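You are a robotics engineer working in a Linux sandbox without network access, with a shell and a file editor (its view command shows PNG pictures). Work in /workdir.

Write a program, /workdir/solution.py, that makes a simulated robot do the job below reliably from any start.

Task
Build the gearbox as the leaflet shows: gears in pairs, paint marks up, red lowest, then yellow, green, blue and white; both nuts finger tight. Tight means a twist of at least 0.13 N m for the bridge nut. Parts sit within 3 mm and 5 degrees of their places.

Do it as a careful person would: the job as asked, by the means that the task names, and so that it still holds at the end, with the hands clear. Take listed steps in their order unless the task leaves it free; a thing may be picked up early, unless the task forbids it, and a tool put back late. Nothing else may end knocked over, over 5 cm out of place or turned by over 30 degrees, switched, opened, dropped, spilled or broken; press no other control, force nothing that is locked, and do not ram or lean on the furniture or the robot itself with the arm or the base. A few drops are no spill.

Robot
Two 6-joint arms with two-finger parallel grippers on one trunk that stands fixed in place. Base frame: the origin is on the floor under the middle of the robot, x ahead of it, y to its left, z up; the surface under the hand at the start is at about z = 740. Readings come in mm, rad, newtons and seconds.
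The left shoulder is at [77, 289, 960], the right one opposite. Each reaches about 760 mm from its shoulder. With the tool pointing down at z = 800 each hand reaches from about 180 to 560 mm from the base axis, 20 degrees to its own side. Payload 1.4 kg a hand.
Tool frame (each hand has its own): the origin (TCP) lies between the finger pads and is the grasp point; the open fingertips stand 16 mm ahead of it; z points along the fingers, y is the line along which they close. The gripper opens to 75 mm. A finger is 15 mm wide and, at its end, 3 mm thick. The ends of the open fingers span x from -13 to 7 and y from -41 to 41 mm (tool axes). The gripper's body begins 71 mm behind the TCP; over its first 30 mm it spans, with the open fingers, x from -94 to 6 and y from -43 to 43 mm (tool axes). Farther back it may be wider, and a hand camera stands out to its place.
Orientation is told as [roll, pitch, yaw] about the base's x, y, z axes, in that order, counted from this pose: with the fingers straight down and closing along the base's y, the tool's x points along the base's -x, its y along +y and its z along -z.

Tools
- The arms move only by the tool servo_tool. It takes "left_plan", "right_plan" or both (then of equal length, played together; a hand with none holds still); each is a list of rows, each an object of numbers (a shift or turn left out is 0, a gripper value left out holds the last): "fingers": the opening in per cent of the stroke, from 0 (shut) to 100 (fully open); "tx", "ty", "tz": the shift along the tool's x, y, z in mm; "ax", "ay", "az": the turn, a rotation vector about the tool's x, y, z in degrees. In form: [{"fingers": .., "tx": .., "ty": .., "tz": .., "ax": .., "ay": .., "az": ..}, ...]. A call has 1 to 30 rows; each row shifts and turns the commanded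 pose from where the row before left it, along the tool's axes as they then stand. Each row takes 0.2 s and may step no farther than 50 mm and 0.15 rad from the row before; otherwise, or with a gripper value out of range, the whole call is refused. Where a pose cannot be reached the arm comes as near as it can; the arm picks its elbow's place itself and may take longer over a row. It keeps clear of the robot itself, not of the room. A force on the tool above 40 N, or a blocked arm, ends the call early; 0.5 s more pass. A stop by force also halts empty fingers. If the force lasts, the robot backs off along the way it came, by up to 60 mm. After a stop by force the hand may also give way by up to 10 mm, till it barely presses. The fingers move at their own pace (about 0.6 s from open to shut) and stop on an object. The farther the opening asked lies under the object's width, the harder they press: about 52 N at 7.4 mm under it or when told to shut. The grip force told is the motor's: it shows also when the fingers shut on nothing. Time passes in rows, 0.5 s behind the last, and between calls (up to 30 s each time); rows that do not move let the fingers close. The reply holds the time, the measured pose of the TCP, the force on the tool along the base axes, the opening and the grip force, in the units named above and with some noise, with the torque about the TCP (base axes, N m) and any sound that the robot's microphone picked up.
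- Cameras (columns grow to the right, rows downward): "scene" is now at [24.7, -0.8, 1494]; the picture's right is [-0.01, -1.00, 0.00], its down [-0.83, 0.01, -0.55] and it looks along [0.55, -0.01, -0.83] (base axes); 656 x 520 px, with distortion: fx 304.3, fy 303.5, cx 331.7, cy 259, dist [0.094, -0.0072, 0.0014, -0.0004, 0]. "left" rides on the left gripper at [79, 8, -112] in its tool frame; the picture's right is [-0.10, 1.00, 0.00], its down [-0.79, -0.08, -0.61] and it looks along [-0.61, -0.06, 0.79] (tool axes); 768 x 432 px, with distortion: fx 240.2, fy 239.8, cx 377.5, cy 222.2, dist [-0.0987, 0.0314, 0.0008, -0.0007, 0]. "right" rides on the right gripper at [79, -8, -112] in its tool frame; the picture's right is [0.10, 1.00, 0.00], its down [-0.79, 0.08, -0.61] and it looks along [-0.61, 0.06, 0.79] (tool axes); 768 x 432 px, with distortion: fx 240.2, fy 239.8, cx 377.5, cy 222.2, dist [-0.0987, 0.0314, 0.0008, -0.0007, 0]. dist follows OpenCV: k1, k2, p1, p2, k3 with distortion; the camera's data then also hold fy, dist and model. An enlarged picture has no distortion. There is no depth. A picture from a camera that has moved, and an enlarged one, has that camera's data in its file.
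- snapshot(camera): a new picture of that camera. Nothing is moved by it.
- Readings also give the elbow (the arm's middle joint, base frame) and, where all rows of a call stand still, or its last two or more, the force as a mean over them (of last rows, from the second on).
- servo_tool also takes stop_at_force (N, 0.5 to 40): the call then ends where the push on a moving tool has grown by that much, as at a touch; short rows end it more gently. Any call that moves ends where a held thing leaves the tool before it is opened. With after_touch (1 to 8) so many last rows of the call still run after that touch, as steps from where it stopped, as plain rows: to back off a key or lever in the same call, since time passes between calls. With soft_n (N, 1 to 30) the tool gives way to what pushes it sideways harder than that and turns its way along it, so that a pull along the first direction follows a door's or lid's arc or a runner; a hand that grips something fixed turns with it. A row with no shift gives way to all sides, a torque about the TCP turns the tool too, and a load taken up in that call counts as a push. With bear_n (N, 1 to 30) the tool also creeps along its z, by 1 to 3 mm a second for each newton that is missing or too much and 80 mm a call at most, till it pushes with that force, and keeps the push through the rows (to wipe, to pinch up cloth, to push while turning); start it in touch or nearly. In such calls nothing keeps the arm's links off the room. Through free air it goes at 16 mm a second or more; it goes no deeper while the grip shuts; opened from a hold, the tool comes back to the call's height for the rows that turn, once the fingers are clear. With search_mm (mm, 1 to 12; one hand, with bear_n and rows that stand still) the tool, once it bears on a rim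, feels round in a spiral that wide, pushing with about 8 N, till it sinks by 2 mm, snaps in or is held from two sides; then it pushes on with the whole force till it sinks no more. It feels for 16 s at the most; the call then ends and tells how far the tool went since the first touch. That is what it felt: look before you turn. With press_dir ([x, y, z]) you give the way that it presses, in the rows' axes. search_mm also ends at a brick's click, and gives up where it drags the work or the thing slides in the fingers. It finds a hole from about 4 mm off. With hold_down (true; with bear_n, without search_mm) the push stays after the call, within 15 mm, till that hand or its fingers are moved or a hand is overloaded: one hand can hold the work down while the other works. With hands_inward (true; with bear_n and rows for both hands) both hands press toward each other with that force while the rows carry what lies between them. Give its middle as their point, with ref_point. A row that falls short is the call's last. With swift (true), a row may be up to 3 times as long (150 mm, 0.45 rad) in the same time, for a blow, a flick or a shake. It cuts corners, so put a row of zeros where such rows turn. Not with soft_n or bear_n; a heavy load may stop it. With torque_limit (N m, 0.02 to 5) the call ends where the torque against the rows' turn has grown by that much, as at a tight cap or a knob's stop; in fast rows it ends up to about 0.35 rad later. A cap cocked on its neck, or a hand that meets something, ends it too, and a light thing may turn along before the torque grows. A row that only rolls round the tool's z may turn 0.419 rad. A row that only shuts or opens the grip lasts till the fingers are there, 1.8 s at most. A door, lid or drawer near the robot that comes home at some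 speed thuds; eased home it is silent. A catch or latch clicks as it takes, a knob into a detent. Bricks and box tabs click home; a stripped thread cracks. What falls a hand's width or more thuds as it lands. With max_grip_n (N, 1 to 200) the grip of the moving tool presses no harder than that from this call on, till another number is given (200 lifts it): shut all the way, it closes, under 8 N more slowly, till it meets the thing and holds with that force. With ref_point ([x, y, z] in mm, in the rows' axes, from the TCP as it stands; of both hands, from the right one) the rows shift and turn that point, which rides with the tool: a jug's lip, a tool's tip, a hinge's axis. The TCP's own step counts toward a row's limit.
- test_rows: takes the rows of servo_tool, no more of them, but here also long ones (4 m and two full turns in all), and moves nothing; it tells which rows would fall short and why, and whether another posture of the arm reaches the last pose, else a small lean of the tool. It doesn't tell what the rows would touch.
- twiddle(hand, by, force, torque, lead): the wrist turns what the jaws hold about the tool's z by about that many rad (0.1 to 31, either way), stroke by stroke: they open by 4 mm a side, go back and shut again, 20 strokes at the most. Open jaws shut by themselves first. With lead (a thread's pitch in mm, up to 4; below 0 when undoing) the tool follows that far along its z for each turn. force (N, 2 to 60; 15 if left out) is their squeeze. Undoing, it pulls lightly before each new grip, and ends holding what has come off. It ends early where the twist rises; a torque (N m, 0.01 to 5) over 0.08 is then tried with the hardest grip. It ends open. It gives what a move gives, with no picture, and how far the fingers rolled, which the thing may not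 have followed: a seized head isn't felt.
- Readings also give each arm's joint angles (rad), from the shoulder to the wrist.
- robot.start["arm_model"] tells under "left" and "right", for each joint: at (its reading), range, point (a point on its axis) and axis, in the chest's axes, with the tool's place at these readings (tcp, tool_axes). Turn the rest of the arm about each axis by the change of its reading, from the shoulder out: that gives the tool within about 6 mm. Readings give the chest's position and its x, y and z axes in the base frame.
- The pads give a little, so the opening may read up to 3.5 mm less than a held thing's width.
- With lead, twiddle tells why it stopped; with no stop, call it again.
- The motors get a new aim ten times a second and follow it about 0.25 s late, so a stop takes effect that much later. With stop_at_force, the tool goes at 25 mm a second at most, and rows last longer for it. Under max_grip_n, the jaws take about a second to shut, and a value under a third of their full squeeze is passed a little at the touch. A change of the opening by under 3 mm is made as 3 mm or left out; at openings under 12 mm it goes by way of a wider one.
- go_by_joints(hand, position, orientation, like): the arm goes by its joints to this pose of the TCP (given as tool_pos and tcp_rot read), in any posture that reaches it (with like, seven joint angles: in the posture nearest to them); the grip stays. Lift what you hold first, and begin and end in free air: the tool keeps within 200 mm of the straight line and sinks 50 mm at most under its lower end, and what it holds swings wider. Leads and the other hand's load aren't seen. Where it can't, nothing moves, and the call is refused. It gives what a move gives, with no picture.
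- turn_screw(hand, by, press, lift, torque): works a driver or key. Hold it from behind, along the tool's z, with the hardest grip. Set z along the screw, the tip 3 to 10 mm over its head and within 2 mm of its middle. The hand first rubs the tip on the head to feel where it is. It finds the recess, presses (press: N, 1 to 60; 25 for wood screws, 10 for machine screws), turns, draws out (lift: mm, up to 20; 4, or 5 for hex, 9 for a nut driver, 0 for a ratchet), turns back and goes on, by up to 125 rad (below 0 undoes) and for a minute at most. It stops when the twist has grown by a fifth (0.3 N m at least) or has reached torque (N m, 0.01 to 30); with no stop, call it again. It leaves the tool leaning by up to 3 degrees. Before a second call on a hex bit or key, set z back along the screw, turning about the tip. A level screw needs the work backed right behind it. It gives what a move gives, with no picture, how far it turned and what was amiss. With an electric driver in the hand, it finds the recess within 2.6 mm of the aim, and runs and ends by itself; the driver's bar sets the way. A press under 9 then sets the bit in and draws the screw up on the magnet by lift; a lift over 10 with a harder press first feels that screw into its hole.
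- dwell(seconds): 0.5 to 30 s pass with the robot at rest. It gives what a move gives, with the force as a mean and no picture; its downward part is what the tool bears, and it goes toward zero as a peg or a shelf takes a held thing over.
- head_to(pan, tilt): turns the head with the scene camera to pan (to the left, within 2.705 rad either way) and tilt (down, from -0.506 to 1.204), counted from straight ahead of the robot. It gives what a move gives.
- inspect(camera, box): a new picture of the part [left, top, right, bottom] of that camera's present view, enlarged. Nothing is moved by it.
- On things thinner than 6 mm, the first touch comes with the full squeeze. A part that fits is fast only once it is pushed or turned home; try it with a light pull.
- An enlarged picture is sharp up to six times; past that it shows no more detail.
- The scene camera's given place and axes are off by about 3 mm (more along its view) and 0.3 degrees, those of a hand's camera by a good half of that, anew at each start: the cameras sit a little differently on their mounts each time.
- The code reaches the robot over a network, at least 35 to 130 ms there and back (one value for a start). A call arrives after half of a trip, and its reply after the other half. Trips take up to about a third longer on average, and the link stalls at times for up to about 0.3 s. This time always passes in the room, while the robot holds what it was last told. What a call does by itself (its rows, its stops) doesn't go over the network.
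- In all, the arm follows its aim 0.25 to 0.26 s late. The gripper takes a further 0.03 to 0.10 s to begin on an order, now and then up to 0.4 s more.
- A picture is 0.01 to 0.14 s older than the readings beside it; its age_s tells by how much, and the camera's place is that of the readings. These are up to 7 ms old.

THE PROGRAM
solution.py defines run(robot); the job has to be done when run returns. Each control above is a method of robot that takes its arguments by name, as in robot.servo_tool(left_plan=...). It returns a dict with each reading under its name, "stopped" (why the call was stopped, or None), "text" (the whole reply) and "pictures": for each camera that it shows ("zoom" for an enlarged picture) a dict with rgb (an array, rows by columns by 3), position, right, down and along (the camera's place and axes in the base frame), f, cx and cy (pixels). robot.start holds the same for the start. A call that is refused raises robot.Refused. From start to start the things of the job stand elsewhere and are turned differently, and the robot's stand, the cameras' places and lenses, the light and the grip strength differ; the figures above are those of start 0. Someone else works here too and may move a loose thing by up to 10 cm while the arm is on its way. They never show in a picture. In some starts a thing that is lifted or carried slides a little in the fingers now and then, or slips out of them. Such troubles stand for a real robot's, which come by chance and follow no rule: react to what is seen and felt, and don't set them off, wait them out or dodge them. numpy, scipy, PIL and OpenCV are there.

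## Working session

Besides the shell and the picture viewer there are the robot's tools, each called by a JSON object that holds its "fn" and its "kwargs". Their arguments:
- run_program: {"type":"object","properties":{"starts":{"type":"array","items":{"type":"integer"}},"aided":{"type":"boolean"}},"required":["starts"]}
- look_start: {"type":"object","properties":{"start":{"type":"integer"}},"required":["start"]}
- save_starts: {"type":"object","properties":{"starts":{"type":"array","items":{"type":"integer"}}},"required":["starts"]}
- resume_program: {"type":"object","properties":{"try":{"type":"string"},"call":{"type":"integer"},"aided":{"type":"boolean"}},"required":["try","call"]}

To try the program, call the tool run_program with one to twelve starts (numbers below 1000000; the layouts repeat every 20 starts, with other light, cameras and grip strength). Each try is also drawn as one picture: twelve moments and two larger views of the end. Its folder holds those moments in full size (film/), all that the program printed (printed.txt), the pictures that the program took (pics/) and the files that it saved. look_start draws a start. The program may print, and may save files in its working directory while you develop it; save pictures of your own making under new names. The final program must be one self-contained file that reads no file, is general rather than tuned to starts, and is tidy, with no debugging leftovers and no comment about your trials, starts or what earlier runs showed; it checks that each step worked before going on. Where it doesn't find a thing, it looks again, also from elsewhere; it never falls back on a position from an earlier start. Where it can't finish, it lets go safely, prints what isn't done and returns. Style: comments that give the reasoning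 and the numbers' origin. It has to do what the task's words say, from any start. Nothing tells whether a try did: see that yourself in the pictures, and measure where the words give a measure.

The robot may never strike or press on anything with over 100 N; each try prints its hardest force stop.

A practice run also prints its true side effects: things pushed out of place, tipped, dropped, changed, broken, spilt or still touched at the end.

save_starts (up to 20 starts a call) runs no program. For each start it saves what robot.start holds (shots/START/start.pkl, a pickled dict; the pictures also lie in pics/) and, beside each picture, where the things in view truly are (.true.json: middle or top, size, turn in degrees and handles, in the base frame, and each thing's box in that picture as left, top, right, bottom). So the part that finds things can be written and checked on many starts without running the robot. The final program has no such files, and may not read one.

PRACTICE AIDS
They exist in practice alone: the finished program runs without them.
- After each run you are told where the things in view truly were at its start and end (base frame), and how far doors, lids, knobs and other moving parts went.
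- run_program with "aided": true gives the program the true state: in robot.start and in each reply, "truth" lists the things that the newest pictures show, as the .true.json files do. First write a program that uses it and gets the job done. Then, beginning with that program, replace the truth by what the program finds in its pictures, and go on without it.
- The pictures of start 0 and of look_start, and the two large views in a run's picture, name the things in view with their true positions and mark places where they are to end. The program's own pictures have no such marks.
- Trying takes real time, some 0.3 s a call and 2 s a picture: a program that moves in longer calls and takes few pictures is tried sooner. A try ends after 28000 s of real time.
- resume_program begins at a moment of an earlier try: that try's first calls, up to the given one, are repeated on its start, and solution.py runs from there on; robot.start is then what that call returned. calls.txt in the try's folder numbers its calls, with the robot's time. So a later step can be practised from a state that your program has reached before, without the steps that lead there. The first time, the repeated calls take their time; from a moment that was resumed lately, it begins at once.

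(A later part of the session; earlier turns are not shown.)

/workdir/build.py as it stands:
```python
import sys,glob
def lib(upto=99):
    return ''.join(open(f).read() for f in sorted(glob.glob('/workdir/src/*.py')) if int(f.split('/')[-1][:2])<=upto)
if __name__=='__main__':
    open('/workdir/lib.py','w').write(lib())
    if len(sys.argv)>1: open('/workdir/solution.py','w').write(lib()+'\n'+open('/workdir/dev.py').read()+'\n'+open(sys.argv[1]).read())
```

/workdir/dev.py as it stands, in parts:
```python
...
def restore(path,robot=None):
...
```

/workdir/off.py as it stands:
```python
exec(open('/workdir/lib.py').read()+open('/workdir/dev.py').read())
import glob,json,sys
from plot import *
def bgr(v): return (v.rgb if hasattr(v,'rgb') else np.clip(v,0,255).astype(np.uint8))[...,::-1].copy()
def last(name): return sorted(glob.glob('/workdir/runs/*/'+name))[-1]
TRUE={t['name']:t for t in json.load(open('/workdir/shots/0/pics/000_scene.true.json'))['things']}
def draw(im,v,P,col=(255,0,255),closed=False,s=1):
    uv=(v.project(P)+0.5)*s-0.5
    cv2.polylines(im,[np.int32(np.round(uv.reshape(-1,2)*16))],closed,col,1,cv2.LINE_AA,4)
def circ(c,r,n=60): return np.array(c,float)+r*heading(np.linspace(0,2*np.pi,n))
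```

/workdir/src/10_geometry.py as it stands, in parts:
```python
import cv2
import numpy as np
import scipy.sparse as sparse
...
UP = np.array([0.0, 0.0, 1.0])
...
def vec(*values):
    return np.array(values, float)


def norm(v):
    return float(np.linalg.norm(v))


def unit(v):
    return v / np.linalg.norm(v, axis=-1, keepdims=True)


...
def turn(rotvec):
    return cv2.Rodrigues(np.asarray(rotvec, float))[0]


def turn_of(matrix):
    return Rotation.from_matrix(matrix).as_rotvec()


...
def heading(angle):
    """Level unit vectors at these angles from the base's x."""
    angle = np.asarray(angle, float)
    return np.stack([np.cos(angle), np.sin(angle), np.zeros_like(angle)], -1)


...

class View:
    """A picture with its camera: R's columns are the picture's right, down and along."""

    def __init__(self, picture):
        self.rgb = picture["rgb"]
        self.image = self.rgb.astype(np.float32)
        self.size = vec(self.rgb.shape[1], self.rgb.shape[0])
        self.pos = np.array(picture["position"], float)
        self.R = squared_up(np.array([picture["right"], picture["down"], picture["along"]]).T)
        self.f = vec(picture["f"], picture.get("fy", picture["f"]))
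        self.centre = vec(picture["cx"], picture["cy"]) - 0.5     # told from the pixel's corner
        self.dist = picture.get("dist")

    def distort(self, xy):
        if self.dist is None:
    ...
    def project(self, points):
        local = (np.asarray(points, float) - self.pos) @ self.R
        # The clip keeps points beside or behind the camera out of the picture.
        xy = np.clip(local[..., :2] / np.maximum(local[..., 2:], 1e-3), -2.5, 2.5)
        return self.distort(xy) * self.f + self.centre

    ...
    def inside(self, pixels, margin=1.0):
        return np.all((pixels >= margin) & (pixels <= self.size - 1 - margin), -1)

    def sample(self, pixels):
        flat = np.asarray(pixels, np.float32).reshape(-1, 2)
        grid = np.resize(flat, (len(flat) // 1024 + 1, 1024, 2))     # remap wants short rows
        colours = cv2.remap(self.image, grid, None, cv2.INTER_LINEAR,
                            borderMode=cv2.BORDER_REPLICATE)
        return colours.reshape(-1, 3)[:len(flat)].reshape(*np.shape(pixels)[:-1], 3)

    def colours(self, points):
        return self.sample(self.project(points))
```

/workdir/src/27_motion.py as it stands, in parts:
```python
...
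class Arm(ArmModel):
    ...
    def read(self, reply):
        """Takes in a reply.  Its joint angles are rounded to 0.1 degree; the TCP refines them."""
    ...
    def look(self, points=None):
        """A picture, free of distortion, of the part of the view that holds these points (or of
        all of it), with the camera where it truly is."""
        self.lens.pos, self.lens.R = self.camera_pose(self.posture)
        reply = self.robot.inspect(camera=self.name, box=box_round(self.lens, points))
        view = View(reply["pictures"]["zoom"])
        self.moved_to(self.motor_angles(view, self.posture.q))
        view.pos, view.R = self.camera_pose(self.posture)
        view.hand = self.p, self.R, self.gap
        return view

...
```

View /workdir/pics/m.png

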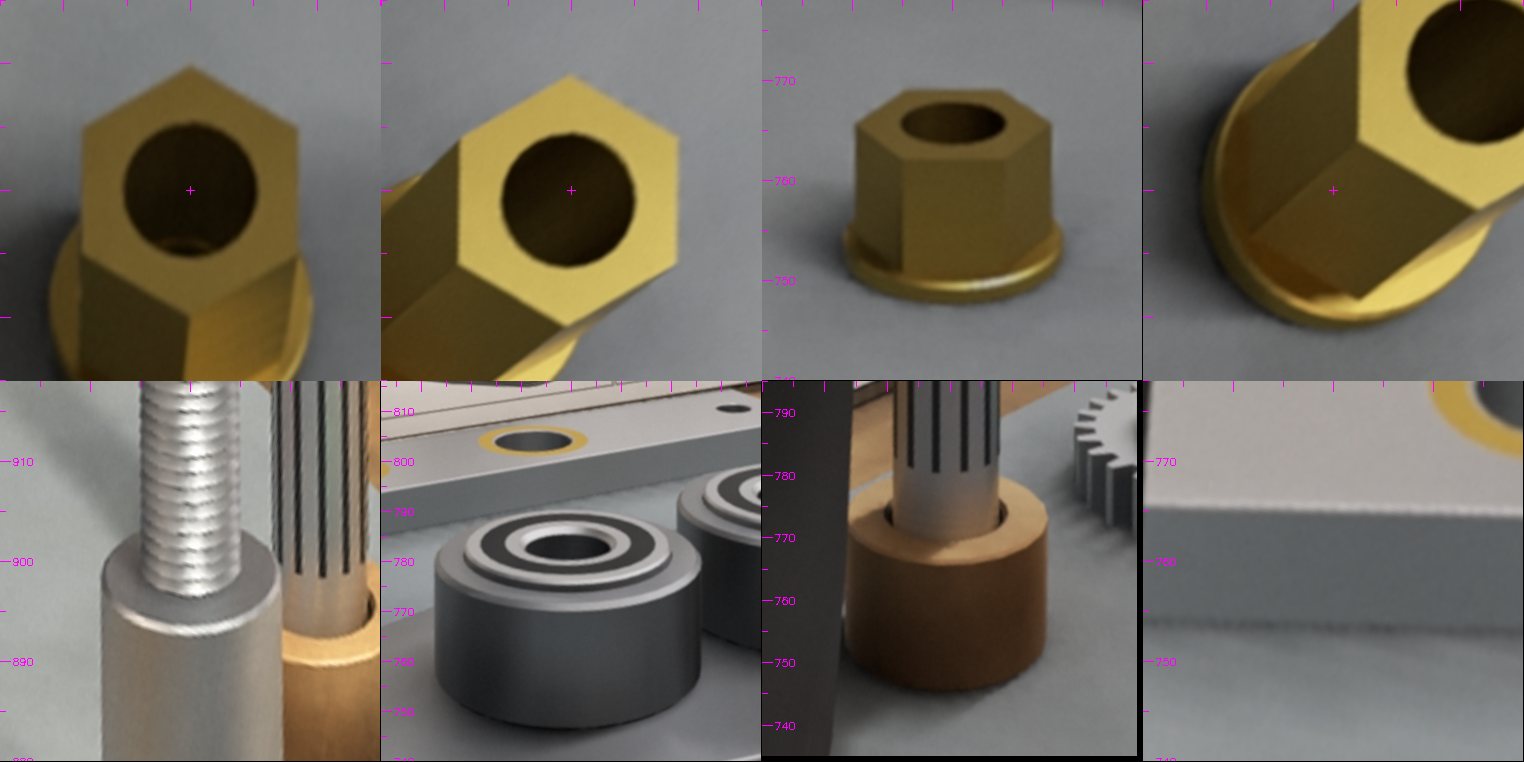

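```bash
cd /workdir && cat > src/40_fitting.py <<'E'


# ------------------------------------------------------------------------------------------------
# Finding a thing of known shape in a picture, by laying its edges on the picture's edges.
# ------------------------------------------------------------------------------------------------
class Shape:
    """The edges of a thing in its own frame: z up its axis, from the middle of its top face.

    rims:   (radius, z, face, y): circles; face is +1 or -1 where the plain top face lies outside
            or inside the circle, else 0.
    tubes:  (inner radius, outer radius, low z, high z): they give silhouettes and hide edges.
    lines:  (start, end, normal of one face, normal of the other): straight edges.
    """

    def __init__(self, rims=(), tubes=(), lines=(), silhouettes=True):
        self.rims, self.tubes, self.lines, self.silhouettes = rims, tubes, lines, silhouettes

    def edges(self, eye):
        """Points on the edges seen from `eye`, their tangents, and the way into the top face."""
        found = []
        for radius, z, face, *y in self.rims:
            out = heading(np.linspace(0, 2 * np.pi, int(30 + 2 * radius), endpoint=False))
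            found.append((vec(0, sum(y), z) + radius * out, np.cross(UP, out), face * out))
        lines = [(a, b) for a, b, m, n in self.lines if max(m @ (eye - a), n @ (eye - a)) > 0]
        for _, radius, low, high in self.tubes if self.silhouettes else ():
            graze = np.arccos(min(radius / norm(eye[:2]), 1))
            for out in heading(np.arctan2(eye[1], eye[0]) + vec(-graze, graze)):
                lines.append((radius * out + low * UP, radius * out + high * UP))
        for a, b in lines:
            count = int(2.5 * np.sqrt(norm(b - a)))
            points = a + (np.arange(count)[:, None] + 0.5) / count * (b - a)
            found.append((points, np.tile(unit(b - a), (count, 1)), 0 * points))
        points, tangents, inward = map(np.vstack, zip(*found))
        seen = ~self.hides(points, eye)
        return points[seen], tangents[seen], inward[seen]

    def hides(self, points, eye, margin=-0.35):
        """Whether the ray from each point to the eye passes through one of the tubes."""
        ray, hidden = eye - points, np.zeros(len(points), bool)
        nearest = -np.sum(points[:, :2] * ray[:, :2], 1) / np.sum(ray[:, :2] ** 2, 1)
        for inner, outer, low, high in self.tubes:
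            t = (vec(low - margin, high + margin)[:, None] - points[:, 2]) / ray[:, 2]
            t = np.clip(np.sort(t, 0), 0, 1)
            t = np.vstack([t, np.clip(nearest, *t)])
            radii = np.linalg.norm(points[:, :2] + t[..., None] * ray[:, :2], axis=2)
            hidden |= (t[1] > t[0]) & (radii.min(0) < outer + margin) & (radii.max(0) > inner - margin)
        return hidden

    def corners(self, margin):
        """The corners of a box round the edges."""
        points = np.vstack([self.edges(vec(1e-3, 0, 1e3))[0], self.edges(vec(1e3, 0, 1e2))[0]])
        return np.array(list(product(*zip(points.min(0) - margin, points.max(0) + margin))))


def in_fingers(local, gap, margin):
    """Whether points (tool axes) lie in a finger: 3 mm thick and 12 mm wide at its end, from where
    it thickens by a third of its length and widens at 45 degrees on the side away from the camera."""
    x, y, back = local[..., 0], np.abs(local[..., 1]) - gap / 2, 16 - local[..., 2]
    return ((back > -margin) & (x < 7 + margin) & (x > -5 - back - margin)
            & (y > -margin) & (y < 4 + back / 3 + margin))


def behind_hand(view, points):
    """Which points are hidden in a hand camera's picture by the fingers or by what they hold."""
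    if view.hand is None:
        return np.zeros(len(points), bool)
    p, R, gap, held = view.hand
    rays = points[:, None] + np.linspace(0.01, 0.9, 60)[:, None] * (view.pos - points)[:, None]
    hidden = in_fingers((rays - p) @ R, gap, 0.5).any(1)
    if held is not None:
        shape, at, axes = held
        hidden |= shape.hides((points - at) @ axes, (view.pos - at) @ axes, margin=1.0)
    return hidden


class Pose:
    """Where a thing is: position and axes, with the covariance of their shift and turn."""

    def __init__(self, p, R=np.eye(3), shift=0.0, tilt=0.0, spin=0.0):
        self.p, self.R, self.cov, self.support = np.array(p, float), R, np.zeros((6, 6)), 0.0
        self.cov = self.loosened(shift, tilt, spin).cov

    def loosened(self, shift, tilt=0.0, spin=0.0):
        """The same pose, less sure by so much; `shift` is one number or one for each axis."""
        pose, along = copy(self), np.outer(self.R[:, 2], self.R[:, 2])
        pose.cov = self.cov + 1e-9 * np.eye(6)
        pose.cov[:3, :3] += np.diag(np.broadcast_to(shift, 3) ** 2.0)
        pose.cov[3:, 3:] += tilt ** 2 * (np.eye(3) - along) + spin ** 2 * along
        return pose

    def moved(self, p, R):
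        """This pose, told in a frame that lies at p with the axes R, in the outer frame."""
        pose, both = copy(self), np.kron(np.eye(2), R)
        pose.p, pose.R, pose.cov = p + R @ self.p, R @ self.R, both @ self.cov @ both.T
        return pose

    def seen_from(self, p, R):
        return self.moved(-R.T @ p, R.T)

    def point(self, local):
        return self.p + np.asarray(local, float) @ self.R.T

    @property
    def axis(self):
        return self.R[:, 2]


def visible_edges(shape, view, p, R):
    """A shape's edges in a picture: the points, their pixels, the edges' normals in the picture,
    and which of them bound the top face (their normals point away from it)."""
    points, tangents, inward = (x @ R.T for x in shape.edges((view.pos - p) @ R))
    points = points + p
    pixels = view.project(points)
    normals = unit((view.project(points + 0.01 * tangents) - pixels)[:, ::-1] * [1, -1])
    facing = np.sum((view.project(points + 0.01 * inward) - pixels) * normals, 1)
    normals[facing > 0] *= -1
    seen = view.inside(pixels, 4) & ~behind_hand(view, points)
    return points[seen], pixels[seen], normals[seen], inward.any(1)[seen]


def gradients(view, blur):
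    image = cv2.GaussianBlur(view.image, (0, 0), blur)
    return [cv2.Sobel(image, cv2.CV_32F, *order, scale=0.125) for order in ((1, 0), (0, 1))]


def edge_field(view, blur):
    """The direction of the edge at each pixel as a doubled angle, of length 1 where it is clear."""
    gx, gy = gradients(view, max(0.6 * blur, 0.8))
    xx, yy, xy = (np.sum(a * b, 2) for a, b in ((gx, gx), (gy, gy), (gx, gy)))
    field = np.dstack([xx - yy, 2 * xy]) / (xx + yy + (8 / (blur + 1.5)) ** 2)[..., None]
    return cv2.GaussianBlur(field, (0, 0), 0.5 * blur)


def rough_places(shape, view, prior, R, count):
    """The best few positions on a grid over all that the prior allows (three deviations)."""
    points, _, normals, _ = visible_edges(shape, view, prior.p, R)
    if len(points) < 12:
        return []
    J = (view.project(prior.p + 0.01 * np.eye(3)) - view.project(prior.p)).T / 0.01
    spread = J @ prior.cov[:3, :3] @ J.T
    step = max(0.6 * view.scale(prior.p), 1.0, np.linalg.det(spread) ** 0.25 / 12)
    reach = np.ceil(3 * np.sqrt(np.diag(spread)) / step).astype(int)
    grid = step * np.stack(np.mgrid[-reach[0]:reach[0] + 1, -reach[1]:reach[1] + 1], -1)
    pull = grid @ np.linalg.inv(spread)
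    shifts = pull @ J @ prior.cov[:3, :3]
    some = slice(None, None, len(points) // 120 + 1)
    doubled = np.c_[normals[:, 0] ** 2 - normals[:, 1] ** 2, 2 * normals.prod(1)][some]
    met = sample(edge_field(view, step), view.project(points[some] + shifts[:, :, None]))
    score = np.sum(met * doubled, -1).mean(-1) - 0.004 * np.sum(pull * grid, -1)
    peaks = np.flatnonzero(score == cv2.dilate(score, np.ones((3, 3))))
    return prior.p + shifts.reshape(-1, 3)[peaks[np.argsort(-score.flat[peaks])][:count]]


def nearest_edges(view, slopes, pixels, normals, on_face, reach):
    """How far along its normal each point finds an edge, and how clear that edge is (0 to 1)."""
    steps = np.linspace(-2, 2, 25) * reach
    where = pixels[:, None] + steps[:, None] * normals[:, None]
    gx, gy = (sample(slope, where) for slope in slopes)
    nx, ny = normals.T[:, :, None, None]
    across, along = (np.sum(g ** 2, 2) for g in (gx * nx + gy * ny, gx * ny - gy * nx))
    strength = np.sqrt(np.maximum(across - 3 * along, 0))
    before, here, after = strength[:, :-2], strength[:, 1:-1], strength[:, 2:]
    clear = (here >= before) * (here > after) * here ** 2 / (here ** 2 + 1.5 ** 2)
    if on_face.any():
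        # Of the two edges of a chamfer, the one counts that has the top face's colour behind it.
        behind = view.sample(where[on_face, 1:-1] - 2.2 * normals[on_face, None])
        face = np.median(behind[:, 5:10].reshape(-1, 3), 0)
        unlike = np.linalg.norm(behind - face, axis=2) / (12 + 0.12 * norm(face))
        clear[on_face] *= 0.25 + 0.75 / (1 + unlike ** 2)
    best = np.argmax(clear * here ** 0.3 * np.exp(-0.5 * (steps[1:-1] / reach) ** 2), 1)
    before, here, after, clear = (x[np.arange(len(best)), best] for x in (before, here, after, clear))
    between = 0.5 * (after - before) / np.maximum(2 * here - before - after, 1e-6)
    return steps[1:-1][best] + np.clip(between, -1, 1) * (steps[1] - steps[0]), clear


def refined(shape, view, slopes, prior, p, R):
    """Gauss-Newton steps that lay the edges on ever nearer edges of the picture."""
    pose, sureness = copy(prior), np.linalg.inv(prior.cov)
    for reach in (1.0, 0.8, 0.6, 0.5, 0.4, 0.3, 0.3, 0.3):       # mm
        points, pixels, normals, on_face = visible_edges(shape, view, p, R)
        if len(points) < 12:
            return prior.loosened(0)
        reach = max(reach * view.scale(p), 0.9 + reach)
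        miss, clear = nearest_edges(view, slopes, pixels, normals, on_face, reach)
        weight = clear / (1 + (2 * miss / reach) ** 2) ** 2
        by_shift = np.einsum("nkj,nj->nk", view.project(points[:, None] + 0.01 * np.eye(3))
                             - pixels[:, None], normals) / 0.01
        J = np.hstack([by_shift, np.cross(points - p, by_shift)])
        # Neighbouring points err alike, so they are counted as ten, each good to 0.6 px.
        JT = J.T * weight * 10 / len(points) / 0.6 ** 2
        pose.cov = np.linalg.inv(JT @ J + sureness)
        step = pose.cov @ (JT @ miss - sureness @ np.r_[p - prior.p, turn_of(R @ prior.R.T)])
        p, R = p + step[:3], turn(step[3:]) @ R
    pose.p, pose.R = p, R
    pose.support = np.sum(clear * (np.abs(miss) < 0.6 * reach)) / (len(points) + 10)
    return pose


def fit(shape, view, prior, turns=((0, 0, 0),)):
    """The pose at which a shape fits a picture best, starting from these turns of the prior.
    Its `support` is the share of its edges that the picture shows."""
    slopes, prior = gradients(view, 1.0), copy(prior)
    prior.support = 0.0
    starts = [(p, R) for R in (turn(rotvec) @ prior.R for rotvec in turns)
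              for p in rough_places(shape, view, prior, R, 3 if len(turns) < 3 else 1)]
    return max([prior] + [refined(shape, view, slopes, prior, p, R) for p, R in starts],
               key=lambda pose: pose.support)
E
cat > src/35_parts.py <<'E'
E
rm src/35_parts.py
cat > src/45_parts.py <<'E'


# ------------------------------------------------------------------------------------------------
# The kit's parts.  Their sizes were measured in the hand cameras' pictures.
# ------------------------------------------------------------------------------------------------
MAT = 752.0                  # the mat's top; the frame is levelled so that it lies there
THIN, THICK = 8.5, 11.0      # the shafts' radii
SHAFT_LENGTH = 155.0
BEARING_TOP, SHOULDER, STUD_TOP = MAT + 31, MAT + 147, MAT + 174
CENTRE_DISTANCE = 62.0       # between the shafts: the pitch radii of each pair add up to it
# Along the bridge, from its middle toward the thin shaft's end.
BUSH_AT, STUD_AT = {THIN: 37.0, THICK: -25.0}, {THIN: 100.0, THICK: -100.0}
BRIDGE_SIZE = vec(44, 232, 12)
NUT_FLATS, NUT_HEIGHT, PITCH = 17.0, 13.0, 1.5


def prism(corners, height):
    """The top and upright edges of a prism over these corners, given counter-clockwise."""
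    corners = np.array(corners, float)
    following = np.roll(corners, -1, 0)
    sides = unit(np.cross(following - corners, UP))
    return ([(a, b, UP, side) for a, b, side in zip(corners, following, sides)]
            + [(a, a - height * UP, m, n) for a, m, n in zip(corners, sides, np.roll(sides, 1, 0))])


def gear_shape(bore, pitch_radius):
    return Shape([(bore + 1.2, 0, 1), (bore + 6.0, 0, -1)],
                 [(bore + 0.5, bore + 6.5, -7, 0), (bore + 0.5, pitch_radius + 2, -19, -7)], silhouettes=False)


def ring_shape(bore, radius, height):
    return Shape([(bore + 1.0, 0, 1), (radius - 0.4, 0, -1), (radius, 0.4 - height, 0)],
                 [(bore + 0.6, radius, -height, 0)])


def shaft_top_shape(radius, length):
    return Shape([(radius - 2, 0, -1), (radius, -2, 0)], [(-1, radius, -length, -2)])


def shaft_foot_shape(radius, length):
    return Shape([(radius, 2, 0)], [(-1, radius, 2, length)])


def bearing_shape(bore):
    return Shape([(bore + 4, 0, 1), (bore + 9, 0, -1)])


STUD_SHAPE = Shape([(4, 0, -1), (5, -1.5, 0), (8.8, -27.2, 0)], [(-1, 5, -27, -1.5), (-1, 9, -50, -27.5)])
NUT_SHAPE = Shape([(5.25, 0, 1), (11, -12.7, 0)], [(5, 8.4, -11, 0), (5, 11, -13, -11)],
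                  prism(NUT_FLATS / np.sqrt(3) * heading(np.arange(6) * np.pi / 3), 10.5), silhouettes=False)
BRIDGE_SHAPE = Shape([(radius, 0, 0, y) for bore, y in BUSH_AT.items() for radius in (bore + 0.7, bore + 5.6)]
                     + [(5.8, 0, 0, y) for y in STUD_AT.values()],
                     lines=prism(BRIDGE_SIZE / 2 * [[1, 1, 0], [-1, 1, 0], [-1, -1, 0], [1, -1, 0]], 12))
E
python - <<'E'
s=open('/workdir/src/10_geometry.py').read()
s=s.replace('import cv2\n','from copy import copy\nfrom itertools import product\n\nimport cv2\n')
a=s.index('    def sample(self, pixels):');b=s.index('    def colours')
s=s[:a]+'''    def scale(self, point):
        """Pixels per mm at a point."""
        return self.f[0] / max((point - self.pos) @ self.R[:, 2], 1.0)

    def sample(self, pixels):
        return sample(self.image, pixels)

'''+s[b:]
s=s.replace('class View:','''def sample(image, pixels):
    """An image's channels at these pixels, interpolated."""
    flat = np.asarray(pixels, np.float32).reshape(-1, 2)
    grid = np.resize(flat, (len(flat) // 1024 + 1, 1024, 2))     # remap wants short rows
    values = cv2.remap(image, grid, None, cv2.INTER_LINEAR, borderMode=cv2.BORDER_REPLICATE)
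    return values.reshape(-1, image.shape[2])[:len(flat)].reshape(*np.shape(pixels)[:-1], -1)


class View:''').replace('''        self.dist = picture.get("dist")
''','''        self.dist = picture.get("dist")
        self.hand = None     # for a hand's camera: the tool's place and axes, its gap, what it holds
''')
open('/workdir/src/10_geometry.py','w').write(s)
s=open('/workdir/src/27_motion.py').read()
s=s.replace('view.hand = self.p, self.R, self.gap','view.hand = self.p, self.R, self.gap, None')
open('/workdir/src/27_motion.py','w').write(s)
E
cat >> dev.py <<'E'
def overlay(v,items,s=1.0,text=''):
    im=v.rgb[...,::-1].copy()
    for shape,pose in items:
        for u in visible_edges(shape,v,pose.p,pose.R)[1]: cv2.circle(im,tuple(np.int32(np.round(u*16))),16,(255,0,255),-1,cv2.LINE_AA,4)
    if s!=1: im=cv2.resize(im,None,fx=s,fy=s,interpolation=cv2.INTER_AREA)
    cv2.putText(im,text,(3,14),0,0.5,(0,255,0));return im
E
python build.py; cat > t20.py <<'E'
from off import *
V=restore('meas.pkl')
for n in V:
    for v in V[n].values(): v.hand=v.hand+(None,)
S=dict(b1=(bearing_shape(THIN),(475,7,783.5)),b2=(bearing_shape(THICK),(475,-55,783.5)),s1=(STUD_SHAPE,(475,70,927)),s2=(STUD_SHAPE,(475,-130,927)),
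 yb=(gear_shape(THIN,22),(375,150,771.5)),rb=(gear_shape(THIN,18),(495,240,771.5)),rd=(gear_shape(THICK,44),(375,-225,771.5)),yd=(gear_shape(THICK,40),(510,-355,771.5)),
 c1=(ring_shape(THIN,16.5,8),(360,65,760.5)),c2=(ring_shape(THICK,19,8),(360,-125,760.5)),v1=(ring_shape(THIN,14,12),(355,0,764.5)),v2=(ring_shape(THICK,16.5,12),(355,-60,764.5)),
 t1=(shaft_top_shape(THIN,25),(590,225,907.5)),t2=(shaft_top_shape(THICK,25),(590,-295,907.5)),n1=(NUT_SHAPE,(517,315,765.5)),br1=(BRIDGE_SHAPE,(600,-30,765)),br2=(BRIDGE_SHAPE,(600,-30,765)))
ims=[];rng=np.random.default_rng(0)
for n in sys.argv[1].split():
    sh,c=S[n]
    for t,v in V[n].items():
        t0=time.time();f=fit(sh,v,Pose(c+rng.normal(size=3)*[3,3,1],shift=(5,5,3),tilt=0.05,spin=0.3 if n[0]=='n' else 0.02))
        d=f.p-c;ray=unit(c-v.pos)
        print(n,t,'sup %.2f'%f.support,'d',d,'along %.2f/%d'%(d@ray,norm(c-v.pos)),'sd %.2f'%np.sqrt(ray@f.cov[:3,:3]@ray),'tilt',np.degrees(turn_of(f.R)),'%.2fs'%(time.time()-t0))
        ims.append(overlay(v,[(sh,f)],0.5,n+' '+t))
grid(ims,4)
E
python t20.py "yb rb rd yd c1 c2 v1 t1 t2 n1"
```

```text
yb l1 sup 0.44 d [ 1.29  1.1  -0.17] along -0.58/251 sd 0.91 tilt [-0.11 -0.33 -0.  ] 0.18s
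yb l7 sup 0.58 d [0.37 0.52 0.28] along 0.12/168 sd 0.84 tilt [-0.33 -0.25  0.  ] 0.10s
rb l1 sup 0.00 d [ 3.91  2.84 -0.7 ] along 1.68/239 sd 4.03 tilt [0. 0. 0.] 0.01s
rb l2 sup 0.68 d [ 0.24 -0.93  1.46] along -0.62/222 sd 3.80 tilt [-0.69 -0.07 -0.  ] 0.08s
rb l3 sup 0.51 d [ 1.15 -0.09  0.45] along 0.19/226 sd 1.62 tilt [-0.06 -0.32  0.  ] 0.09s
rd r1 sup 0.81 d [0.73 0.94 0.83] along -0.25/195 sd 2.80 tilt [ 0.92 -0.18  0.  ] 0.08s
rd r7 sup 0.86 d [-0.32 -0.26  1.23] along -0.98/177 sd 1.34 tilt [-0.21 -0.57  0.  ] 0.10s
yd r1 sup 0.76 d [ 0.52 -0.23  2.18] along -1.27/229 sd 1.57 tilt [-0.23 -0.92  0.  ] 0.09s
c1 l6 sup 0.73 d [ 0.23 -0.32 -0.37] along 0.33/189 sd 0.45 tilt [-0.46 -0.11  0.  ] 0.11s
c1 l7 sup 0.76 d [-0.14  0.66  0.14] along -0.47/183 sd 0.57 tilt [ 0.04 -0.18 -0.  ] 0.11s
c1 r7 sup 0.67 d [0.6  0.31 0.66] along 0.25/327 sd 1.62 tilt [-0.24 -0.23  0.  ] 0.10s
c2 l7 sup 0.76 d [-0.07 -1.28  0.62] along 0.85/317 sd 1.47 tilt [-0.21 -0.3  -0.  ] 0.10s
c2 r6 sup 0.76 d [0.7  0.12 0.4 ] along -0.18/193 sd 0.38 tilt [ 0.14 -0.3  -0.  ] 0.12s
c2 r7 sup 0.77 d [-0.04 -0.2   0.99] along -0.71/194 sd 0.57 tilt [-0.11 -0.1   0.  ] 0.11s
v1 l6 sup 0.57 d [-0.16 -0.45 -0.18] along 0.17/179 sd 0.53 tilt [-0.44 -0.24 -0.  ] 0.11s
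v1 l7 sup 0.66 d [ 0.04 -0.04  0.36] along -0.15/215 sd 0.87 tilt [-0.32 -0.18 -0.  ] 0.09s
v1 r6 sup 0.68 d [1.02 0.2  0.61] along -0.20/189 sd 0.48 tilt [ 0.19 -0.02  0.  ] 0.11s
v1 r7 sup 0.69 d [ 0.27 -0.1   0.72] along -0.26/270 sd 1.26 tilt [-0.18 -0.27  0.  ] 0.10s
t1 l3b sup 0.78 d [ 0.54 -0.31  0.62] along 0.09/190 sd 0.95 tilt [-0.21 -0.32 -0.  ] 0.09s
t1 l3c sup 0.73 d [ 0.88 -0.67  0.42] along 0.69/207 sd 1.20 tilt [-0.37 -0.48  0.  ] 0.09s
t2 r2 sup 0.77 d [-1.1   0.23  2.47] along -2.33/211 sd 0.91 tilt [ 0.14 -0.26 -0.  ] 0.09s
t2 r3 sup 0.73 d [-0.74 -0.36  2.15] along -1.75/239 sd 1.36 tilt [-0.02 -0.39  0.  ] 0.08s
n1 l1 sup 0.83 d [-0.2  -0.03  0.73] along -0.68/241 sd 1.15 tilt [-0.24 -0.46 -0.48] 0.09s
n1 l2 sup 0.77 d [-2.14 -1.52  1.34] along -2.92/269 sd 1.90 tilt [-0.14 -0.03  0.23] 0.08s
n1 l3 sup 0.84 d [-0.74  0.39  0.48] along -0.90/187 sd 0.63 tilt [-0.58 -0.63 -0.45] 0.09s
```

View /workdir/pics/m.png

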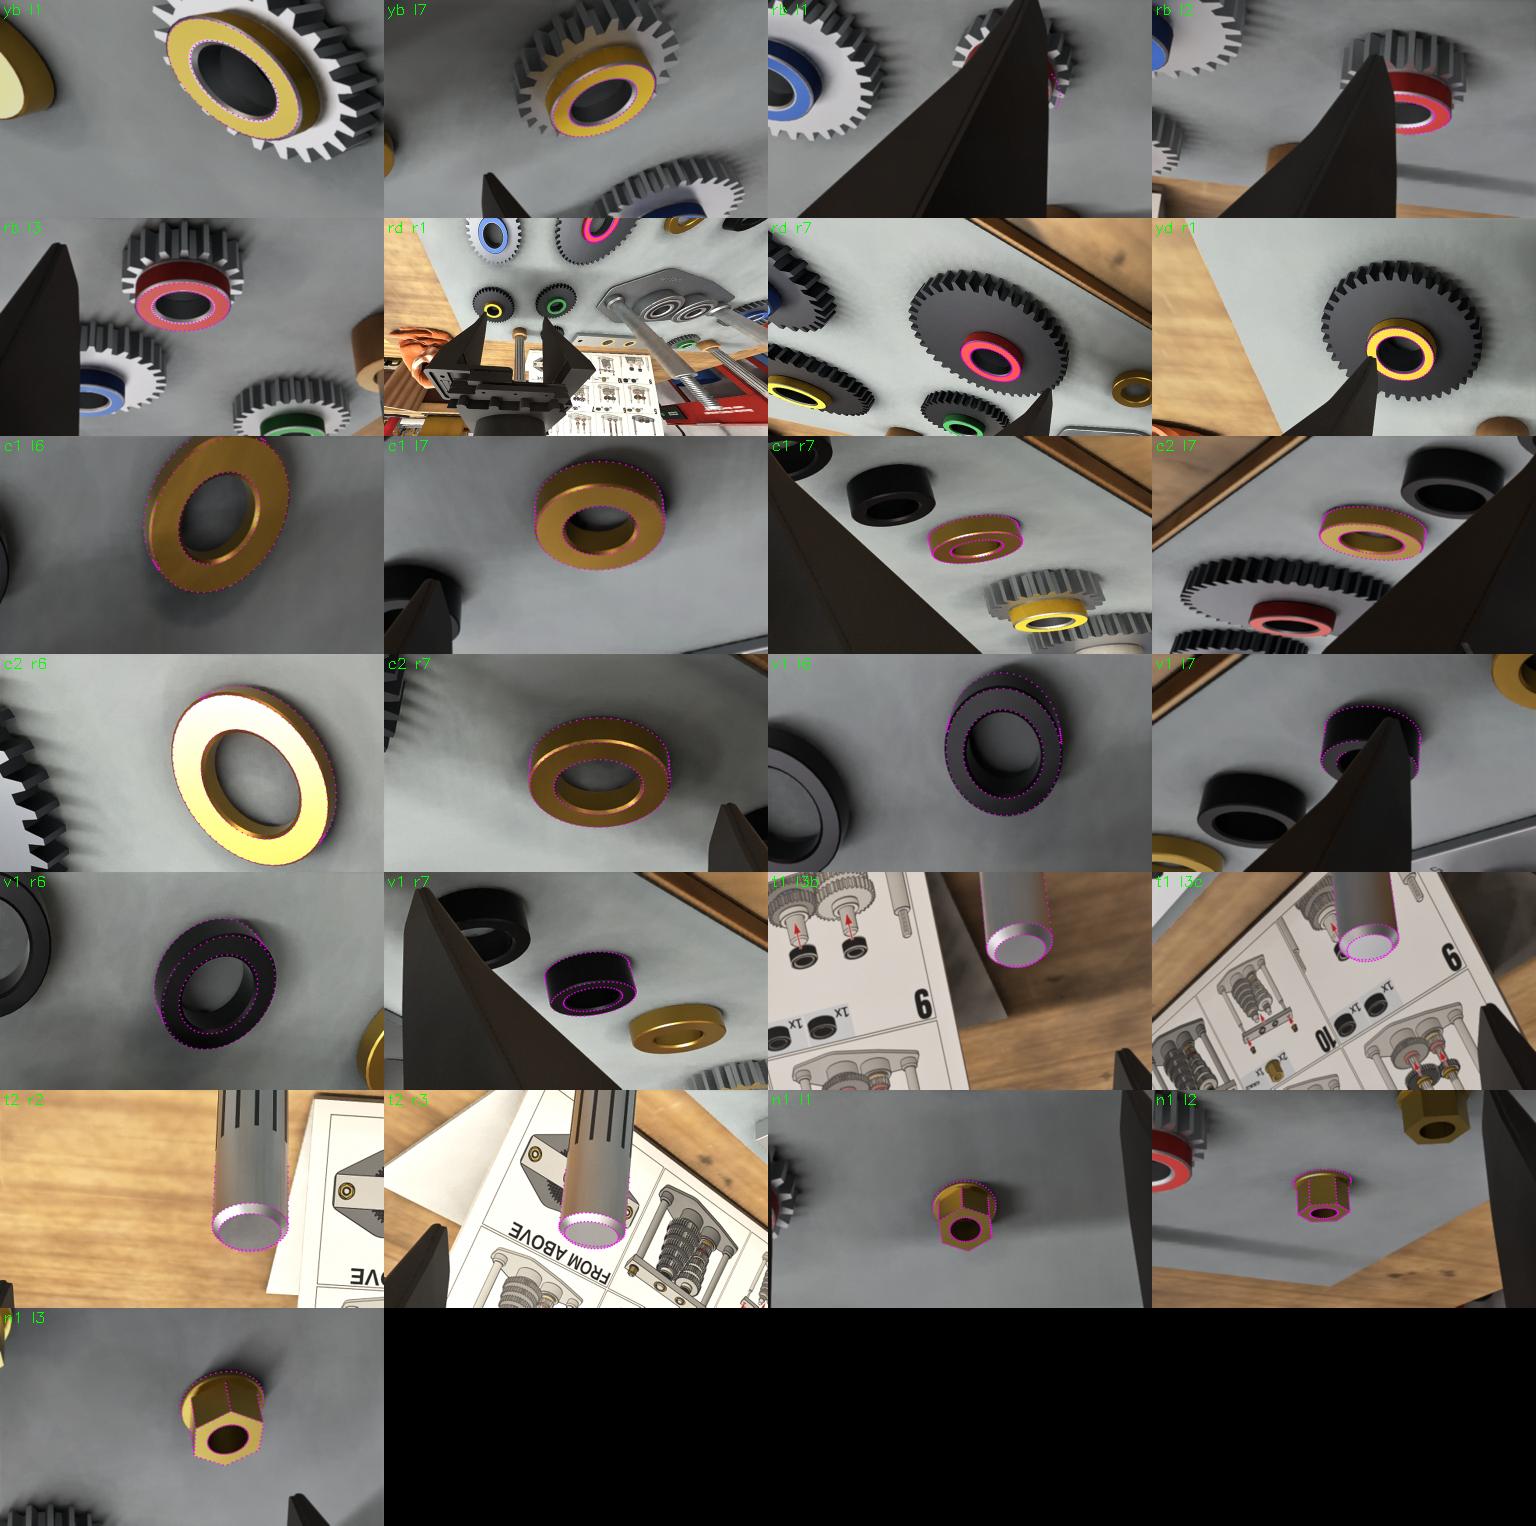

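```bash
cd /workdir && cat >> dev.py <<'E'
def rim_misses(shape,v,pose):
    out=[];sl=gradients(v,1.0)
    for rim in shape.rims:
        one=Shape([rim],shape.tubes,silhouettes=False);P,u,n,f=visible_edges(one,v,pose.p,pose.R)
        if len(P)<8: out.append(np.nan);continue
        m,c=nearest_edges(v,sl,u,n,f,max(.4*v.scale(pose.p),1.3))
        ctr=pose.point([0,sum(rim[3:]),rim[1]]);k=np.sum((v.project(P+0.01*unit(P-ctr))-u)*n,1)/0.01
        w=c*k*k;out.append(np.sum(c*k*m)/w.sum())
    return np.array(out)
E
python build.py; sed -i "s/,'%.2fs'%(time.time()-t0))/,rim_misses(sh,v,f))/; s/'d',d,/d,/" t20.py; python t20.py "b1 s1 s2 br1 yb rb rd yd t1 t2 n1" | cut -c1-130; python t20.py "b2 s2 br2" >/dev/null
```

```text
b1 l4 sup 0.83 [ 0.65  1.14 -0.94] along 0.71/294 sd 1.58 tilt [ 0.2   0.06 -0.  ] [ 0.12 -0.05]
b1 l5 sup 0.87 [ 0.45 -0.59 -0.23] along 0.65/330 sd 1.78 tilt [-0.4  -0.33  0.  ] [ 0.13 -0.05]
b1 l5b sup 0.89 [ 1.93  0.45 -1.29] along 2.24/324 sd 1.65 tilt [-0.13 -0.47  0.  ] [ 0.11 -0.04]
b1 l6 sup 0.67 [ 0.22 -0.02 -0.59] along 0.56/229 sd 1.01 tilt [-0.23 -0.25  0.  ] [ 0.08 -0.05]
b1 l7 sup 0.89 [0.23 0.69 0.41] along -0.29/285 sd 1.80 tilt [-0.15 -0.17 -0.  ] [ 0.1  -0.09]
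b1 r4 sup 0.84 [ 0.65  0.12 -0.65] along 0.83/319 sd 1.43 tilt [-0.27 -0.34  0.  ] [ 0.02 -0.02]
b1 r5 sup 0.83 [-0.02  0.84 -0.53] along 0.90/378 sd 2.14 tilt [-0.04 -0.38 -0.  ] [ 0.04 -0.02]
b1 r6 sup 0.65 [ 1.63  0.96 -0.27] along 1.63/241 sd 2.43 tilt [-0.14 -0.37  0.  ] [ 0.03 -0.02]
s1 l4 sup 0.64 [ 1.05  0.26 -1.04] along 1.41/161 sd 1.14 tilt [ 0.2   1.02 -0.  ] [ 0.05  0.11 -0.03]
s1 l5 sup 0.62 [-0.02 -0.26  0.31] along -0.04/193 sd 1.14 tilt [ 0.88  0.72 -0.  ] [0.06 0.19 0.01]
s1 l5b sup 0.59 [-2.5  -1.44  2.06] along -3.50/247 sd 1.56 tilt [-0.37  0.01 -0.  ] [-0.01  0.22 -0.14]
s1 r4 sup 0.62 [-0.54 -0.65  0.51] along -0.98/262 sd 1.63 tilt [-2.11  0.72  0.  ] [ 0.    0.1  -0.09]
s1 r5 sup 0.44 [-1.4  -1.26  0.93] along -1.89/352 sd 2.63 tilt [-1.83  0.19 -0.  ] [ 0.05 -0.11 -0.1 ]
s2 l4 sup 0.49 [-0.6  -0.52  0.62] along -0.07/277 sd 2.23 tilt [ 0.44 -0.19  0.  ] [ 0.07  0.1  -0.17]
s2 l5 sup 0.34 [-1.6  -0.31  1.97] along -0.83/352 sd 3.06 tilt [1.53 0.37 0.  ] [ 0.05  0.1  -0.23]
s2 l5b sup 0.47 [-1.71  0.17  1.85] along -2.26/248 sd 1.68 tilt [0.25 0.35 0.  ] [-0.01  0.02 -0.11]
s2 r4 sup 0.63 [ 0.   -0.67 -0.18] along 0.12/166 sd 1.12 tilt [-0.23  0.8  -0.  ] [0.04 0.16 0.  ]
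s2 r5 sup 0.64 [-0.91 -0.12  1.03] along -1.20/200 sd 1.16 tilt [-1.4   0.99 -0.  ] [ 0.01  0.21 -0.11]
br1 l4 sup 0.61 [ 1.51 -0.24 -0.35] along 1.26/384 sd 1.26 tilt [-0.73 -0.22 -0.66] [-0.05  0.04 -0.12 -0.03  0.03 -0.16]
br1 l5 sup 0.57 [ 2.51 -2.4  -0.93] along 3.23/419 sd 1.53 tilt [-0.14 -0.62 -0.05] [-0.01  0.11 -0.15 -0.34  0.06   nan]
br1 l6 sup 0.74 [-0.65 -0.48  1.59] along -1.28/345 sd 1.37 tilt [-0.08  0.01 -0.  ] [-0.14 -0.03 -0.11  0.     nan   nan]
br1 r4 sup 0.71 [ 0.95 -0.49  0.4 ] along 0.18/384 sd 2.32 tilt [-0.77 -0.44 -0.63] [0.06 0.06 0.06 0.04 0.03  nan]
yb l1 sup 0.44 [ 1.28  1.19 -0.09] along -0.70/251 sd 0.91 tilt [-0.07 -0.34 -0.  ] [ 0.32 -0.03]
yb l7 sup 0.58 [0.16 0.51 0.44] along -0.14/168 sd 0.85 tilt [-0.34 -0.16  0.  ] [ 0.07 -0.01]
rb l1 sup 0.00 [ 3.01 -1.85  1.82] along 1.03/239 sd 4.03 tilt [0. 0. 0.] [nan nan]
rb l2 sup 0.67 [-0.38 -1.14  1.77] along -1.35/222 sd 3.82 tilt [-0.77  0.    0.  ] [ 0.16 -0.04]
rb l3 sup 0.47 [0.67 1.69 1.45] along -1.90/226 sd 1.75 tilt [-0.38  0.38  0.  ] [ 0.31 -0.09]
rd r1 sup 0.81 [0.82 1.26 0.25] along 0.41/195 sd 2.80 tilt [ 1.17 -0.06 -0.  ] [0.04 0.04]
rd r7 sup 0.89 [-0.9  -0.21  1.68] along -1.71/177 sd 1.35 tilt [-0.13 -0.35  0.  ] [ 0.07 -0.05]
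yd r1 sup 0.77 [ 0.27 -0.17  2.47] along -1.66/229 sd 1.50 tilt [-0.24 -0.77  0.  ] [ 0.15 -0.02]
t1 l3b sup 0.78 [ 0.66 -0.32  0.53] along 0.24/190 sd 0.95 tilt [-0.24 -0.37  0.  ] [-0.03  0.07]
t1 l3c sup 0.73 [ 0.52 -0.34  0.75] along 0.09/207 sd 1.20 tilt [-0.27 -0.32 -0.  ] [0.02 0.11]
t2 r2 sup 0.77 [-0.85  0.25  2.29] along -2.02/211 sd 0.93 tilt [ 0.15 -0.35 -0.  ] [-0.03  0.09]
t2 r3 sup 0.73 [-0.95 -0.55  2.31] along -2.07/239 sd 1.33 tilt [-0.06 -0.34  0.  ] [-0.03  0.14]
n1 l1 sup 0.82 [-0.42 -0.01  1.  ] along -1.03/241 sd 1.11 tilt [-0.22 -0.37 -0.51] [ 0.01 -0.06]
n1 l2 sup 0.76 [-1.6  -1.22  1.09] along -2.26/269 sd 1.90 tilt [-0.12 -0.1   0.07] [-0.07  0.19]
n1 l3 sup 0.84 [-0.76  0.4   0.5 ] along -0.93/187 sd 0.63 tilt [-0.58 -0.64 -0.45] [-0.02 -0.07]
```

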